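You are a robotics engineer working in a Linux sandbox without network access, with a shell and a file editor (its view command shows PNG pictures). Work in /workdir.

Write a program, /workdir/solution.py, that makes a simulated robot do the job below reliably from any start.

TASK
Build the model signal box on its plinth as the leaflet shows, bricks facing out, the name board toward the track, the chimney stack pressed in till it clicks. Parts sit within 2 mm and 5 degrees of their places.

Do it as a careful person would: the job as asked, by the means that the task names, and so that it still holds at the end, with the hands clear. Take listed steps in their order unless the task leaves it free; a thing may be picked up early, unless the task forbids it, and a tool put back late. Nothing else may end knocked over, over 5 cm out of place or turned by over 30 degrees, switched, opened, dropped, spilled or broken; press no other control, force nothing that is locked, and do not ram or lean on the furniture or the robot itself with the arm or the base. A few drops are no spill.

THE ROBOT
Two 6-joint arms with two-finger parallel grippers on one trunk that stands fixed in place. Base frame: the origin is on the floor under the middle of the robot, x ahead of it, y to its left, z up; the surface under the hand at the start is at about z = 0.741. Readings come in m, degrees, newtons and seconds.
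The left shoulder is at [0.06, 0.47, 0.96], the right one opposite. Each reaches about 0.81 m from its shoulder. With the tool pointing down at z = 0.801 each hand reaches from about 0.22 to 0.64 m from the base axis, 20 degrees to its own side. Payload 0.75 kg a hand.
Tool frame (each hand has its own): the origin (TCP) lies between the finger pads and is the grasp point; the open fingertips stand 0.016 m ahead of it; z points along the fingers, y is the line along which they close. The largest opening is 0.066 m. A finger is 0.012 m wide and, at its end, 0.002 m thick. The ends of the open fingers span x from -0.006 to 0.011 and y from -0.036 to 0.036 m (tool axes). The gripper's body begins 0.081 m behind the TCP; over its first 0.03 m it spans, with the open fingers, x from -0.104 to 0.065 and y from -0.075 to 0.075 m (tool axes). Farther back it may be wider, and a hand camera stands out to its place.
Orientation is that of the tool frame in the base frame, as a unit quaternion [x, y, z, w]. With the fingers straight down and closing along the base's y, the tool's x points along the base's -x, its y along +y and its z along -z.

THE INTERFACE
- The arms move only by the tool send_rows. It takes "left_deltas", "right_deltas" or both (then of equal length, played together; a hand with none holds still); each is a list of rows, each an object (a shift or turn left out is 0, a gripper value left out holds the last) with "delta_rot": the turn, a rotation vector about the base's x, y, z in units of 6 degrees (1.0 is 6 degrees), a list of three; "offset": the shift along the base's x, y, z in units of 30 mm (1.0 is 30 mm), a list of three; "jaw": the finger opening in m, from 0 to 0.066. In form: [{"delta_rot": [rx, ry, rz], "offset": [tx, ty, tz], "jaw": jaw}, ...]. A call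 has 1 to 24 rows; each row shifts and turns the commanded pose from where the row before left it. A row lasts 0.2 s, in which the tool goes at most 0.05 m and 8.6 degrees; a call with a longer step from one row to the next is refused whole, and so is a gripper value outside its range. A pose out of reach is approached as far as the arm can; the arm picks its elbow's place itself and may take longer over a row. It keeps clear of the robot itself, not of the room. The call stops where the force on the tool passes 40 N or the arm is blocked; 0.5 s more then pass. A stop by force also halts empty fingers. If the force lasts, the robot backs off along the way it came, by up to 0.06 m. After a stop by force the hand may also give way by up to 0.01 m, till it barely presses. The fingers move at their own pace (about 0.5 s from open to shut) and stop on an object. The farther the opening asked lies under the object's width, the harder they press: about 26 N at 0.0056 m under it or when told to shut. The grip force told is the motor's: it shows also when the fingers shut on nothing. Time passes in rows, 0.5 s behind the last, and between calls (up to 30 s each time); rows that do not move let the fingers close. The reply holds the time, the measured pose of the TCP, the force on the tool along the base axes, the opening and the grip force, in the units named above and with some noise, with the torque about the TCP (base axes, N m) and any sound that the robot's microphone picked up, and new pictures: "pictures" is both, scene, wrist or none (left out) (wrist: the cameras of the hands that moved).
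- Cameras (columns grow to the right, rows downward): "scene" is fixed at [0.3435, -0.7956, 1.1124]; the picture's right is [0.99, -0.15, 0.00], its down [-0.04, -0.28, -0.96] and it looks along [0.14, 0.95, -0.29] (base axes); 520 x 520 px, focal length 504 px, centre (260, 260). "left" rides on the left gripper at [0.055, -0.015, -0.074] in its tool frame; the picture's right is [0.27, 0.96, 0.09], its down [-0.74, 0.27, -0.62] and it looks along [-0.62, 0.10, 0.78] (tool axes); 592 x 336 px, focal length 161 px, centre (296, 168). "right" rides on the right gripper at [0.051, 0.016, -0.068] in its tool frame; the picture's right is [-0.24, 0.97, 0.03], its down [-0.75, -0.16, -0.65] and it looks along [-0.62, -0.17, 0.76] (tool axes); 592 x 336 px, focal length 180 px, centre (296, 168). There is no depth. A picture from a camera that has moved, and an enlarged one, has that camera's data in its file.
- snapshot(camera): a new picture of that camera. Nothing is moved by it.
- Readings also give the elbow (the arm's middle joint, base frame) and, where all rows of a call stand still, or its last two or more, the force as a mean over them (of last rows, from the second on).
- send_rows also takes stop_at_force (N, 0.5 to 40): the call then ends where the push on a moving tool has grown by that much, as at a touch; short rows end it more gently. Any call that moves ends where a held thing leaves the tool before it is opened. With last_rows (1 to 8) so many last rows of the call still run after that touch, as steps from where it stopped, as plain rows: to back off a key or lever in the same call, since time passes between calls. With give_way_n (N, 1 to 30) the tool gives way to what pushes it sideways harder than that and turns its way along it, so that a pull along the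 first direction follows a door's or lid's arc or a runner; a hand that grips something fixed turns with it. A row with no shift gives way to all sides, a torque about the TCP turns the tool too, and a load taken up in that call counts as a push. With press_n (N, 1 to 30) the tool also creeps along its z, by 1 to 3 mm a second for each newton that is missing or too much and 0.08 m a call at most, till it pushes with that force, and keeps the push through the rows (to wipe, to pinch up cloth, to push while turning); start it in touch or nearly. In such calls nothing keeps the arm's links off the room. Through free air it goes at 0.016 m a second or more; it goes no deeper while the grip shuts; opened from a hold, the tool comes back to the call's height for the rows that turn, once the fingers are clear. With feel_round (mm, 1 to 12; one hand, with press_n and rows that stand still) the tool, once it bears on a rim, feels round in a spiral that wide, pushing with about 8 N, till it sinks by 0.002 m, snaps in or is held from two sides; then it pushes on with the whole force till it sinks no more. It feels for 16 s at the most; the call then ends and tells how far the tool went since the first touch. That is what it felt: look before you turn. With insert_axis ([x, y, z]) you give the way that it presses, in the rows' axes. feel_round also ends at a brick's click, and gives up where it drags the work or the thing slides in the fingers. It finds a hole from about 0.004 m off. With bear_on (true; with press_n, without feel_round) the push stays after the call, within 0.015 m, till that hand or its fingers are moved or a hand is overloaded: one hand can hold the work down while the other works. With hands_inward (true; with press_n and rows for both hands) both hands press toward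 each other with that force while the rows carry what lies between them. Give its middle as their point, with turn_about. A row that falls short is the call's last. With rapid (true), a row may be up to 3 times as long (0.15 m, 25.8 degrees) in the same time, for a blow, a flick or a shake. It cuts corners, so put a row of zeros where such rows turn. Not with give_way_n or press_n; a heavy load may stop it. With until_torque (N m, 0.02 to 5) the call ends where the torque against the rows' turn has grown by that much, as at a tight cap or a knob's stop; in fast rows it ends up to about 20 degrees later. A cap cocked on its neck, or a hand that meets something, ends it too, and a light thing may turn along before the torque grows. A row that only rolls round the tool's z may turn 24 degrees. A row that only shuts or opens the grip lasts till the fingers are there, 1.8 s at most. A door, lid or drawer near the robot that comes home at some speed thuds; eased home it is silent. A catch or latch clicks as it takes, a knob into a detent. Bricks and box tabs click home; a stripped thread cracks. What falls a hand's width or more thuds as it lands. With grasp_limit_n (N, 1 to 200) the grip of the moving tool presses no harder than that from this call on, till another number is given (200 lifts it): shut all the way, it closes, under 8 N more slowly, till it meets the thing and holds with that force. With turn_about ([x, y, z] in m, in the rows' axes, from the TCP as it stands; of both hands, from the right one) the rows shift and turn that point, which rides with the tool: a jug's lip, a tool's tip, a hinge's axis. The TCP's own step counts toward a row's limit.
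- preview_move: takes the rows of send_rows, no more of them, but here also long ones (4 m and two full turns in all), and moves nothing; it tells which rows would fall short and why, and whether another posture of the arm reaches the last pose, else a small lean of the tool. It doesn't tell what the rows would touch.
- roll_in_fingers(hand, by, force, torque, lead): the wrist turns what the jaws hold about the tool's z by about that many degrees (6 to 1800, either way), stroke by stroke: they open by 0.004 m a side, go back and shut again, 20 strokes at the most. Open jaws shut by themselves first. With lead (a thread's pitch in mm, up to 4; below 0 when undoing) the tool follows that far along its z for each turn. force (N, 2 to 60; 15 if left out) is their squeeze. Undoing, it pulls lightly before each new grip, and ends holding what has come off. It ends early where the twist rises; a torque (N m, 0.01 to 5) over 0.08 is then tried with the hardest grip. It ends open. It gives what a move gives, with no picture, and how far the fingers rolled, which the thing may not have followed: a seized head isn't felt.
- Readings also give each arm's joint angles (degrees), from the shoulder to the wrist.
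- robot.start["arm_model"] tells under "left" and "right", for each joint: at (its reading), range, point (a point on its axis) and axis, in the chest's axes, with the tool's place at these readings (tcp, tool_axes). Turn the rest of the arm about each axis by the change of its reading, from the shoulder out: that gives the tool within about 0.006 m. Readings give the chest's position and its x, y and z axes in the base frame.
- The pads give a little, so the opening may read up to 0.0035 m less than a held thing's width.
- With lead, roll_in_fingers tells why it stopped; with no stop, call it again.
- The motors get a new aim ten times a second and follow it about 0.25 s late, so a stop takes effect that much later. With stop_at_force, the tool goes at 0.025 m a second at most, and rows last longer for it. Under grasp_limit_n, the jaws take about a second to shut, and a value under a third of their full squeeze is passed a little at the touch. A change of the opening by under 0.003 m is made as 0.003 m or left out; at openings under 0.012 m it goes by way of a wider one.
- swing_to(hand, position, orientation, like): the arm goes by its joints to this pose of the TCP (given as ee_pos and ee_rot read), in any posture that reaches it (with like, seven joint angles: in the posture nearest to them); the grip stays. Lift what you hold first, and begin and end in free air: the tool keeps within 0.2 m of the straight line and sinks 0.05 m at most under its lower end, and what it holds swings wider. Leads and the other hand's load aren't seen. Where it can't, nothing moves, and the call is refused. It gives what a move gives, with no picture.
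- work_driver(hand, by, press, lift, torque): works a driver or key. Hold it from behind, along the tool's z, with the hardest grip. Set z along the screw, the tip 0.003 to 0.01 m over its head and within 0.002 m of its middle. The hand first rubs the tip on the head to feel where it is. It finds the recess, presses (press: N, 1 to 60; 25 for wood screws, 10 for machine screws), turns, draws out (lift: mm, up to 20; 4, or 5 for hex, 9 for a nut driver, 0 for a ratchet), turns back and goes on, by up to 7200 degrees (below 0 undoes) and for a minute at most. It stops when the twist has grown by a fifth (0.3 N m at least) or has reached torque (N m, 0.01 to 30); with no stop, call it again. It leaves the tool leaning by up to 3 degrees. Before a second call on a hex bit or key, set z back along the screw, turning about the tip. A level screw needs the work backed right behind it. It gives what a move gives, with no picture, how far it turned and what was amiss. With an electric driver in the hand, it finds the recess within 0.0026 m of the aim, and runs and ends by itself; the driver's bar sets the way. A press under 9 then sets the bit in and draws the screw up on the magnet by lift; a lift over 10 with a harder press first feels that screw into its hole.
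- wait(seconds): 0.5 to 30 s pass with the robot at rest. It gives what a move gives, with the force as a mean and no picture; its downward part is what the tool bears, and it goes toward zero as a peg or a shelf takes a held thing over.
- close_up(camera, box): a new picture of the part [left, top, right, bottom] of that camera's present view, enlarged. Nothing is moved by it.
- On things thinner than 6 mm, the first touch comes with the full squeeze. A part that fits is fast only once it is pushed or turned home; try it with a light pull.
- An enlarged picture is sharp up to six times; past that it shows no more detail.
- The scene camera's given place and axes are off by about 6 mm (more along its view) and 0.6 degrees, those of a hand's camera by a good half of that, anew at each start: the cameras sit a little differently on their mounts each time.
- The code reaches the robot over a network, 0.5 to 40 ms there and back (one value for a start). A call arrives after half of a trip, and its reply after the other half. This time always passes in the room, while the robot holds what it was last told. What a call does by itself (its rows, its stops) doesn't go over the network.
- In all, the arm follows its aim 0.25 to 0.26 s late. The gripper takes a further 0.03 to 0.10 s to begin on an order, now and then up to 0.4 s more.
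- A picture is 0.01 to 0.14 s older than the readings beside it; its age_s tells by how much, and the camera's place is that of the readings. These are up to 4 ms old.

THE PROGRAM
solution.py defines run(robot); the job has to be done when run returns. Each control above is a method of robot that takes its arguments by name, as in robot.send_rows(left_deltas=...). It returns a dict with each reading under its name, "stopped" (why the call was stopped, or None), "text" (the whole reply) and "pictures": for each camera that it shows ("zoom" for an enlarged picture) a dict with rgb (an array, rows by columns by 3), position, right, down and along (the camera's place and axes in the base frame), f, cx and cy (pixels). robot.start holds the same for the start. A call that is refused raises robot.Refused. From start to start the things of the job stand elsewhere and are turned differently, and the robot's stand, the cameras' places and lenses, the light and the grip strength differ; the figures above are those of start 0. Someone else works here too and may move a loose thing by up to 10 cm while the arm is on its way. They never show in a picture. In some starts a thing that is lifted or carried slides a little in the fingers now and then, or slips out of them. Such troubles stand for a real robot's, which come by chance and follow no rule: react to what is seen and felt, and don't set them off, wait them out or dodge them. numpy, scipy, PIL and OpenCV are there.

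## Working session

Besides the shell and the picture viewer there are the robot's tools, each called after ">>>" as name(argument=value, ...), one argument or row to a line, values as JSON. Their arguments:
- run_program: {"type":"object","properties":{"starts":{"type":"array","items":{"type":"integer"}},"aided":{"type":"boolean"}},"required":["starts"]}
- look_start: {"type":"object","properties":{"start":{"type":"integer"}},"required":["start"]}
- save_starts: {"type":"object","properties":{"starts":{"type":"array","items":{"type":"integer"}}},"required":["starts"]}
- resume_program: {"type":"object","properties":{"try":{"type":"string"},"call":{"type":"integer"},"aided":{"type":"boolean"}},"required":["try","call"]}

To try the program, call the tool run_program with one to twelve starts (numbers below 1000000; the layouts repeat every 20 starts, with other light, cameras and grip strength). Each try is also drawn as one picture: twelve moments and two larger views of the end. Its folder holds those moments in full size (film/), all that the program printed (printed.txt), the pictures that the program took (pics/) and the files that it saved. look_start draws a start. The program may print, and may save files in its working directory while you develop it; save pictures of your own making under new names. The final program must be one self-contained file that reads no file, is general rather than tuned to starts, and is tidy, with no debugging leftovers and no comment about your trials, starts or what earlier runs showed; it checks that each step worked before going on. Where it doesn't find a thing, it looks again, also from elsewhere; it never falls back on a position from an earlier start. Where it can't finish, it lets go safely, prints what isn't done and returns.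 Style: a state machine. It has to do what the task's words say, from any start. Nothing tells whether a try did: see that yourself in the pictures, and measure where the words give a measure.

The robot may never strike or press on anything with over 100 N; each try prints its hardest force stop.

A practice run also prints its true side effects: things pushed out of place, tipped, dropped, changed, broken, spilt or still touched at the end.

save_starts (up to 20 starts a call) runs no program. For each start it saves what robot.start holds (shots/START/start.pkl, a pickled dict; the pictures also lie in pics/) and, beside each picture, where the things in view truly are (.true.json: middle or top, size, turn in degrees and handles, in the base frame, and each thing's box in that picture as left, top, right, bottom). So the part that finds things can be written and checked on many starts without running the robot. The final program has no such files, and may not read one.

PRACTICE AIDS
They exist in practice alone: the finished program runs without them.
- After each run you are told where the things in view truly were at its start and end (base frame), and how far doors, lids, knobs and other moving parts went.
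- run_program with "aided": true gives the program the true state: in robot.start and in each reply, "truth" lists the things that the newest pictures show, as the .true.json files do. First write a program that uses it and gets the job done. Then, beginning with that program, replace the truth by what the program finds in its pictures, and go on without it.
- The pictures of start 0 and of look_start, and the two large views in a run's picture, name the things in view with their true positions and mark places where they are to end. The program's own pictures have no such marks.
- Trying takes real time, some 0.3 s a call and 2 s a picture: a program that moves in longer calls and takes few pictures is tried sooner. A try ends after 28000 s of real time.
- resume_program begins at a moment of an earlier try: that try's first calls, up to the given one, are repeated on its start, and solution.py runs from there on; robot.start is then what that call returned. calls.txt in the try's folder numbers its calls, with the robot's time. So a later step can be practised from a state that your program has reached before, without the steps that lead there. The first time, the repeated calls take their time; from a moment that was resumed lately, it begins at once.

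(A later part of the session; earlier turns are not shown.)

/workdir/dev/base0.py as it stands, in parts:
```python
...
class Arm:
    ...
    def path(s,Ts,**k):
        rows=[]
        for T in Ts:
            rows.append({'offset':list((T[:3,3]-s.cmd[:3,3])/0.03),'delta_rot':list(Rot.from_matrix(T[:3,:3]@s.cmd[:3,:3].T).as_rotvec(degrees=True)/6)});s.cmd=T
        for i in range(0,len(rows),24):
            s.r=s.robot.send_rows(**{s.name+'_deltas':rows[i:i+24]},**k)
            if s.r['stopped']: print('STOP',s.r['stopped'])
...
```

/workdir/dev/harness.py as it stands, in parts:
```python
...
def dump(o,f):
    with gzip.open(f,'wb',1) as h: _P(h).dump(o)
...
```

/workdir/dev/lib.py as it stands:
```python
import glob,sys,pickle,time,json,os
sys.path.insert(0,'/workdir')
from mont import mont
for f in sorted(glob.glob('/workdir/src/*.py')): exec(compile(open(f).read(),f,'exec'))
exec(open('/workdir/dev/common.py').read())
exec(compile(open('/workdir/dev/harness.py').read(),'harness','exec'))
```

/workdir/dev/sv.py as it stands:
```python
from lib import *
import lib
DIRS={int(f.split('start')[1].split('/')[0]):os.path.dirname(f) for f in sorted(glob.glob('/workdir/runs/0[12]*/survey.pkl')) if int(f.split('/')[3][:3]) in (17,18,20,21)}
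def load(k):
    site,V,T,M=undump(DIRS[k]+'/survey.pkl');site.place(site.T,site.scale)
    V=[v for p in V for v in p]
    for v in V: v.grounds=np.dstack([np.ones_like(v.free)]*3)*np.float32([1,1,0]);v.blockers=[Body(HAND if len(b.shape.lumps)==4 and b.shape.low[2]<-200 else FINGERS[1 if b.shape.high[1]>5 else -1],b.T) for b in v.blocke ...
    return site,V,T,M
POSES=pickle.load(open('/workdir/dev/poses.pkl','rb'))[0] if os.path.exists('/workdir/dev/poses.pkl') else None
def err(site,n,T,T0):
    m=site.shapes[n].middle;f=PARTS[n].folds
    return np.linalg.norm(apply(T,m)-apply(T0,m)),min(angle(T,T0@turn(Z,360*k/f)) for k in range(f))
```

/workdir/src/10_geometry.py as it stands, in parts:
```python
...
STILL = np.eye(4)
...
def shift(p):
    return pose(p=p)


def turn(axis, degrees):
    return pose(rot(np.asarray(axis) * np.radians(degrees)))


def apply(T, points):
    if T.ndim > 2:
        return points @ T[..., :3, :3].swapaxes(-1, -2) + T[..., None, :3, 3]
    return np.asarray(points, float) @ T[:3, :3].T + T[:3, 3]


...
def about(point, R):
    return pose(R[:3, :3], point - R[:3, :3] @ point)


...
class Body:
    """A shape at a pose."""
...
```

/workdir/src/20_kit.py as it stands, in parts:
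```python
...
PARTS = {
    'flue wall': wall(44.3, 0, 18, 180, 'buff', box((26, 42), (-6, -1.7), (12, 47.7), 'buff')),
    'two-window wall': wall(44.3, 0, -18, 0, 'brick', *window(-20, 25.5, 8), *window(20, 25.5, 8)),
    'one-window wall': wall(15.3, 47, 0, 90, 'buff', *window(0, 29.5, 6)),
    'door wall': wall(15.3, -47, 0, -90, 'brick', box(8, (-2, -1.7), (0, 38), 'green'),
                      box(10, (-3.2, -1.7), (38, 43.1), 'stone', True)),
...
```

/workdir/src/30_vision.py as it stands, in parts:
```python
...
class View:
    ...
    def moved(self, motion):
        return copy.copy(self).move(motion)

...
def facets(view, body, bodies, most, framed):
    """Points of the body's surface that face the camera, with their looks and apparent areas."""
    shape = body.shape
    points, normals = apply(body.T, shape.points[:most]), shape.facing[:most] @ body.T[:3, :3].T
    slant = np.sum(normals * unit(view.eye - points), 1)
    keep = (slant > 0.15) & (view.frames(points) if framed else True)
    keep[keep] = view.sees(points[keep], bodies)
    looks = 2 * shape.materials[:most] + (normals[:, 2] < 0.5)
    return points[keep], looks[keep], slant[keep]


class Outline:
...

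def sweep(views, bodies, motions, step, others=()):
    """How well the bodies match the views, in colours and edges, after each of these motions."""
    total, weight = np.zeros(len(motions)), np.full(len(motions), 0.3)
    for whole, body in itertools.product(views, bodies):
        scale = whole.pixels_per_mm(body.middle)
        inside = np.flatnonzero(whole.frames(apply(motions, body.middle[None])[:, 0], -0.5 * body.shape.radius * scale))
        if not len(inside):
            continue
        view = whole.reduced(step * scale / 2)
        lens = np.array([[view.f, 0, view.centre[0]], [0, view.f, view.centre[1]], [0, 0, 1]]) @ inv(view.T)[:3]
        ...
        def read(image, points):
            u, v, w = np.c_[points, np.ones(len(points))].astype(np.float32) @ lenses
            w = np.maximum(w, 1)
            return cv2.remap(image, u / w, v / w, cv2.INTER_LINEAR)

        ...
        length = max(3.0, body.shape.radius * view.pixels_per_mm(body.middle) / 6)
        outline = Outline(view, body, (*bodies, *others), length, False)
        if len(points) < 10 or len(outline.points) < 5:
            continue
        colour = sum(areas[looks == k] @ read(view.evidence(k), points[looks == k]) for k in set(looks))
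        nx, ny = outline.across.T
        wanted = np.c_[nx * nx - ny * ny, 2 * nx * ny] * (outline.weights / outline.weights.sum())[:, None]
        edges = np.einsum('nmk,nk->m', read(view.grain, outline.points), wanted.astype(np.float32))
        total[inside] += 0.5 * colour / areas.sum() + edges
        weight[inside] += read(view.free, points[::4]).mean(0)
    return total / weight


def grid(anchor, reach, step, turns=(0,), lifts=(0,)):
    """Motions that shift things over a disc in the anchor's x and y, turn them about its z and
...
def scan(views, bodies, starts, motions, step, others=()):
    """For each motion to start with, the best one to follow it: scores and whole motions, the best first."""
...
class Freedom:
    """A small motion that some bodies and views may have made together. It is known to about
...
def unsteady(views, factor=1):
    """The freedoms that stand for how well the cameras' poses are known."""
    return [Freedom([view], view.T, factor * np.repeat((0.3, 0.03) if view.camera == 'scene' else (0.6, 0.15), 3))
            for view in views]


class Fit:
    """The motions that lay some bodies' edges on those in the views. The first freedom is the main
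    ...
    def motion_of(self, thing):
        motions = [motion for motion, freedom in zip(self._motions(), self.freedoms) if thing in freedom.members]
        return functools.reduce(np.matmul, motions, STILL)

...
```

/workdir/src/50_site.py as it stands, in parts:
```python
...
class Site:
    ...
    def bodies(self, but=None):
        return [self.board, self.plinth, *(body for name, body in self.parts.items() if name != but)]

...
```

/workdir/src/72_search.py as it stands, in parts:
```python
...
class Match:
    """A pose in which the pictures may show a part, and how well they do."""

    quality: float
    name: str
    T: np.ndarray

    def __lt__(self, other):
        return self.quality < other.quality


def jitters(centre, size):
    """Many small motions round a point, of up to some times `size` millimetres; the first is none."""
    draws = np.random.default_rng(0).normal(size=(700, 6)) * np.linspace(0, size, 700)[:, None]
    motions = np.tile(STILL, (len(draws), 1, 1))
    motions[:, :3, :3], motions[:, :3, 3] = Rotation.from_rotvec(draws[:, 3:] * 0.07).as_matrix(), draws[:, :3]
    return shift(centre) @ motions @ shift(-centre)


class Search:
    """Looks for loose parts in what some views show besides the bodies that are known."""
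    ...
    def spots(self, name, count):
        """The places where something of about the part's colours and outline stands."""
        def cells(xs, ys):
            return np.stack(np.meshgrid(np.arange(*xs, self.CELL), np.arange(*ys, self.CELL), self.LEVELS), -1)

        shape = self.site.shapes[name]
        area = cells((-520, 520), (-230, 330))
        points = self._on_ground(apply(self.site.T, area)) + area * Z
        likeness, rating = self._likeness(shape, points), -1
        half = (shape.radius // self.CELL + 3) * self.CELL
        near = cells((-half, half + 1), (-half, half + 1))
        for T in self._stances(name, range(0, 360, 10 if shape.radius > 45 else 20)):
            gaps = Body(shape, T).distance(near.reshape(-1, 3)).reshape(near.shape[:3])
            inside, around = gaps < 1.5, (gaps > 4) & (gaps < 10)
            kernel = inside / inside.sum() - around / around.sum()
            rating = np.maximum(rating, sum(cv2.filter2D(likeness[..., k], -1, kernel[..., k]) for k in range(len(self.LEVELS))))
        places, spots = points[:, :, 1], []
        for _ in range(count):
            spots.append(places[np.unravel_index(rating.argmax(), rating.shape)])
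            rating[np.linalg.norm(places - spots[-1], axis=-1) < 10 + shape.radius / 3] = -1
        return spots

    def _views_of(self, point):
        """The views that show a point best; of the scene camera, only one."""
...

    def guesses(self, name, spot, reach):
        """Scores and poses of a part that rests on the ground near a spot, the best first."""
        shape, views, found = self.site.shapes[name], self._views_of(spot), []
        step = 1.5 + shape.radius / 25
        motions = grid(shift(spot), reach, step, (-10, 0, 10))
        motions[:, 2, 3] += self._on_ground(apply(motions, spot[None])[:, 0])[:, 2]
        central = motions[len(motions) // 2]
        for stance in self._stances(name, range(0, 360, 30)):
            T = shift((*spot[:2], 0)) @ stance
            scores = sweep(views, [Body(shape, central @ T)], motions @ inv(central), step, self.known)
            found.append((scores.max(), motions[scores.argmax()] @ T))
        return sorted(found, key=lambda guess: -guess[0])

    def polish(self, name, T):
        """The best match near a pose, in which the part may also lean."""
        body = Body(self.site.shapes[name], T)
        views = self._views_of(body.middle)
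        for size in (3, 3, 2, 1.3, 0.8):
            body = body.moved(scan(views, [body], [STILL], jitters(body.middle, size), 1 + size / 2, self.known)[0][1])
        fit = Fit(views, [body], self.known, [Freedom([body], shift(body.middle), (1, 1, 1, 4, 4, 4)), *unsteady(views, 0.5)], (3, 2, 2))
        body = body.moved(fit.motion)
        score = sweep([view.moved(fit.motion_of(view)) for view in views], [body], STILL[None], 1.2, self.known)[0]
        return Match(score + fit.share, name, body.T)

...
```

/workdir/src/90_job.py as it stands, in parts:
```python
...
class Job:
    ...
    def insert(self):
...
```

```bash
cd /workdir/dev && python - <<'E'
import sys; sys.path.insert(0,'/workdir/dev'); from ed import *
sub('src/30_vision.py','''def sweep(views, bodies, motions, step, others=()):
    """How well the bodies match the views, in colours and edges, after each of these motions."""''','''def sweep(views, bodies, motions, step, others=(), blend=(0.5, 1)):
    """How well the bodies match the views, in a blend of colours and edges, after each of these motions."""''')
sub('src/30_vision.py','''        total[inside] += 0.5 * colour / areas.sum() + edges
        weight[inside] += read(view.free, points[::4]).mean(0)''','''        broadness = min(7 * areas.sum(), 1)
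        total[inside] += broadness * (blend[0] * colour / areas.sum() + blend[1] * edges)
        weight[inside] += broadness * read(view.free, points[::4]).mean(0)''')
sub('src/30_vision.py',"return points[keep], looks[keep], slant[keep]","return points[keep], looks[keep], slant[keep] / len(points)")
sub('src/30_vision.py',"with their looks and apparent areas.","with their looks and apparent shares of it.")
cut('src/72_search.py',"    def polish",None,'''    def _polish(self, name, T):
        """The best match near a pose, in which the part may also lean."""
        body = Body(self.site.shapes[name], T)
        views = self._views_of(body.middle)
        for size in (3, 3, 2, 1.3, 0.8):
            body = body.moved(scan(views, [body], [STILL], jitters(body.middle, size), 1 + size / 2, self.known)[0][1])
        freedoms = [Freedom([body], shift(body.middle), (1, 1, 1, 4, 4, 4)), *unsteady(views)]
        fit = Fit(views, [body], self.known, freedoms, (4, 3, 2, 2))
        body, views = body.moved(fit.motion), [view.moved(fit.motion_of(view)) for view in views]
        score = sweep(views, [body], STILL[None], 1.2, self.known, (1, 1))[0]
        return Match(score + fit.share * min(len(views) / 2, 1), name, body.T, views)

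    def _right_way_round(self, match, names):
        """Tells by the colours which way round the part lies, and which of the parts with that outline it is."""
        def colours(option):
            body = Body(self.site.shapes[option[0]], option[1])
            return sweep(match.views, [body], STILL[None], 0.8, self.known, (1, 0))[0] + 0.02 * body.T[2, 2]

        middle = self.site.shapes[match.name].middle * Z
        poses = [match.T, *(match.T @ about(middle, turn(axis, 180)) for axis in (X, Y, Z))]
        name, T = max(itertools.product(names, poses), key=colours)
        return match if T is match.T and name == match.name else self._polish(name, T)

    def match(self, name, spots, twins=()):
        """The best match near any of the spots; it may turn out to be one of the part's twins."""
        guesses = sorted((guess for spot in spots for guess in self._guesses(name, spot)[:3]), key=lambda guess: -guess[0])
        return self._right_way_round(max(self._polish(name, T) for _, T in guesses[:5]), [name, *twins])
''')
sub('src/72_search.py',"def guesses(self, name, spot, reach):","def _guesses(self, name, spot):")
sub('src/72_search.py',"grid(shift(spot), reach, step,","grid(shift(spot), 7 + shape.radius / 10, step,")
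sub('src/72_search.py',"""    T: np.ndarray

""","""    T: np.ndarray
    views: list

""")
sub('src/72_search.py',"cells((-520, 520), (-230, 330))","cells((-450, 450), (-210, 280))")
sub('src/72_search.py',"- around / around.sum()","- 1.4 * around / around.sum()")
E
cat > t23.py <<'E'
from sv import *
ORDER=['roof','floor','cabin','stairs','lever frame','stove','two-window wall','flue wall','desk','door wall','chimney','one-window wall']
for k in map(int,sys.argv[1:]):
    site,V,T,M=load(k);out=[];t0=time.time()
    for n in ORDER+ORDER:
        if n in site.parts: continue
        S=Search(site,V,site.bodies());sh=site.shapes[n]
        sp=S.spots(n,6);c=apply(POSES[k,n],sh.middle);d=[np.linalg.norm((s-c)[:2]) for s in sp]
        m=S.match(n,sp,[o for o in PARTS if o!=n and PARTS[o].foot==PARTS[n].foot and o not in site.parts]);n=m.name;e,a=err(site,n,m.T,POSES[k,n])
        site.parts[n]=Body(site.shapes[n],m.T)
        out.append(f'{n[:4]} {np.argmin(d)}:{min(d):.0f} {m.quality:.2f}'+(f' **{e:.0f}/{a:.0f}**' if e>4.5 or a>6 else '')+' |')
    print(k,*out,round(time.time()-t0),flush=True)
    pickle.dump({n:b.T for n,b in site.parts.items()},open(f'/workdir/dev/found{k}.pkl','wb'))
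E
export OMP_NUM_THREADS=1; (python t23.py 0 1 2 3 4 5 6 7 8 9 > /tmp/o1 2>&1 &  python t23.py 10 11 12 13 14 15 16 17 18 19 > /tmp/o2 2>&1; wait); cat /tmp/o1 /tmp/o2
```

```text
Still running in the background as job /tmp/bash_jobs.1000/684b318e438e (pid 6178).
```

```bash
cat /tmp/bash_jobs.1000/684b318e438e/rc; cat /tmp/o1 /tmp/o2; cd /workdir; ls; wc -l src/*
```

```text
0 roof 0:1 2.34 | floo 0:1 2.10 | cabi 0:103 0.04 **105/15** | stai 0:3 1.43 | leve 0:1 1.56 **1/180** | stov 0:2 1.91 | two- 0:2 1.67 | flue 0:4 0.91 | desk 0:1 1.73 | door 1:2 1.44 | chim 0:1 1.74 | one- 0:4 1.07 | 66
1 roof 0:2 2.32 | floo 0:3 1.97 | cabi 5:26 1.41 | stai 0:2 1.69 | leve 0:2 1.69 | stov 0:2 1.76 | two- 0:1 1.76 | flue 0:0 1.76 | desk 0:0 1.81 | door 0:2 1.60 | chim 0:5 1.43 | one- 0:2 1.45 | 62
2 roof 0:1 2.30 | floo 0:2 2.07 | cabi 1:56 0.05 **30/180** | stai 1:4 1.39 | leve 0:2 1.57 | stov 0:2 2.20 | two- 0:0 1.67 | flue 0:3 1.85 | desk 0:3 1.98 | door 0:3 1.80 | chim 0:5 1.50 | one- 0:2 1.69 | 63
3 roof 0:1 2.30 | floo 0:2 1.98 | cabi 3:147 -0.22 **326/144** | stai 0:1 1.27 | leve 0:0 1.56 | stov 0:1 1.80 | two- 0:4 1.53 | flue 5:3 1.37 | desk 0:1 1.68 | door 0:2 1.43 | chim 1:4 1.26 | one- 1:1 1.38 | 68
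4 roof 0:1 2.12 | floo 0:3 1.55 | cabi 0:120 0.08 **175/160** | stai 0:3 1.75 | leve 0:4 1.57 **0/180** | stov 0:1 1.84 | two- 0:2 1.37 | flue 0:5 1.41 | desk 0:3 1.66 | door 0:6 1.14 **4/7** | chim 0:7 1.68 | one- 0:2 1.50 | 64
5 roof 0:2 2.13 | floo 0:1 2.06 | cabi 0:62 -0.19 **136/31** | stai 0:1 1.48 | leve 0:1 1.45 | stov 0:2 1.90 **0/6** | two- 0:1 1.68 | flue 1:2 1.49 | desk 0:1 1.47 | door 2:3 1.59 | chim 0:1 1.34 | one- 0:1 1.51 | 63
6 roof 0:1 2.26 | floo 0:4 1.73 | cabi 4:180 0.26 **187/167** | stai 0:4 1.55 | leve 0:9 1.71 | stov 0:2 1.58 | two- 0:1 1.67 | flue 0:2 1.76 | desk 0:1 1.74 | door 1:2 1.68 | chim 0:1 1.60 | one- 0:2 1.48 | 65
7 roof 0:2 1.94 | floo 0:2 1.51 | cabi 0:2 1.26 | stai 0:6 1.27 | leve 0:2 1.25 | stov 0:3 1.93 **9/23** | two- 0:1 1.30 | flue 2:13 1.24 | desk 0:3 0.92 **544/56** | door 0:2 1.39 | chim 1:7 0.96 | one- 0:3 1.44 | 63
8 roof 0:1 2.25 | floo 0:4 1.81 | cabi 0:1 1.56 | stai 0:0 1.65 | leve 0:1 1.47 | stov 0:1 1.91 | two- 0:2 1.41 | flue 0:3 1.78 | desk 0:2 1.81 | door 2:2 1.42 | chim 0:2 1.60 | one- 0:1 1.56 | 65
10 roof 0:1 2.26 | floo 0:2 1.78 | cabi 0:2 1.47 | stai 0:2 1.45 | leve 0:1 1.70 | stov 0:2 1.91 | two- 0:4 1.59 | flue 0:1 1.39 | desk 0:1 1.87 | door 2:1 1.40 | chim 0:4 1.53 | one- 0:1 1.73 | 63
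11 roof 0:1 2.29 | floo 0:1 1.65 | cabi 0:1 1.47 | stai 0:2 1.57 | leve 0:0 1.49 | stov 0:1 2.00 | two- 0:14 1.66 | flue 0:1 1.79 | desk 0:2 1.53 | door 2:2 1.55 | chim 0:1 1.74 | one- 0:5 1.69 | 66
12 roof 0:3 2.26 | floo 0:2 1.98 | cabi 3:108 -0.29 **101/140** | stai 0:4 1.61 | leve 0:1 1.47 | stov 0:0 2.01 | two- 0:1 1.54 | flue 0:1 1.46 | desk 0:2 1.57 | door 1:0 1.25 | chim 0:6 1.63 | one- 2:1 1.01 | 64
13 roof 0:2 2.26 | floo 0:2 1.86 | cabi 5:134 -0.01 **569/123** | stai 1:139 0.75 **151/104** | leve 0:2 1.66 | stov 0:1 1.97 | two- 1:1 1.54 | flue 0:3 1.47 | desk 0:1 1.64 | door 5:3 1.36 | chim 0:1 1.40 | one- 0:2 1.44 | 62
14 roof 0:2 2.20 | floo 0:4 1.73 | cabi 4:2 1.62 | stai 0:4 1.49 | leve 0:3 1.47 | stov 0:1 1.86 | two- 0:3 1.24 | flue 2:1 1.53 | desk 1:1 1.27 | door 1:2 1.18 | chim 0:1 1.57 | one- 0:1 1.68 | 68
15 roof 0:2 2.27 | floo 0:1 1.96 | cabi 0:2 1.57 | stai 0:1 1.53 | leve 0:1 1.53 **3/180** | stov 0:1 2.14 | two- 0:2 1.44 | flue 0:4 1.14 | desk 0:1 1.31 | door 1:1 1.42 | chim 0:1 1.40 | one- 0:2 1.23 | 66
16 roof 0:3 2.25 | floo 0:2 2.01 | cabi 0:5 1.50 | stai 1:1 1.58 | leve 0:1 1.57 | stov 0:1 1.85 | two- 0:2 1.60 | flue 0:2 1.72 | desk 0:0 1.77 | door 1:2 1.54 | chim 0:7 1.51 | one- 0:0 1.56 | 63
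17 roof 0:1 2.17 | floo 0:2 1.98 | cabi 0:1 1.32 | stai 0:1 1.46 | leve 0:0 1.49 | stov 0:3 2.04 | two- 0:2 1.52 | flue 0:2 1.31 | desk 0:1 1.45 | door 1:2 1.61 | chim 0:1 1.56 | one- 0:1 1.44 | 62
18 roof 0:1 2.25 | floo 0:0 2.08 | cabi 0:1 1.38 | stai 0:3 1.67 | leve 0:1 1.50 | stov 0:1 1.91 | two- 0:2 1.61 | flue 0:2 1.52 | desk 0:1 1.17 **484/60** | door 0:1 1.49 | chim 0:6 1.48 | one- 0:3 1.53 | 62
__pycache__
build.sh
dev
mont.py
pics
runs
shots
solution.py
src
start0
tab.py
    21 src/00_head.py
   252 src/10_geometry.py
   193 src/20_kit.py
   337 src/30_vision.py
   245 src/40_arm.py
   204 src/50_site.py
   225 src/60_plan.py
   206 src/70_rig.py
   135 src/72_search.py
    83 src/75_find.py
   237 src/80_hands.py
   123 src/90_job.py
  2261 total
```

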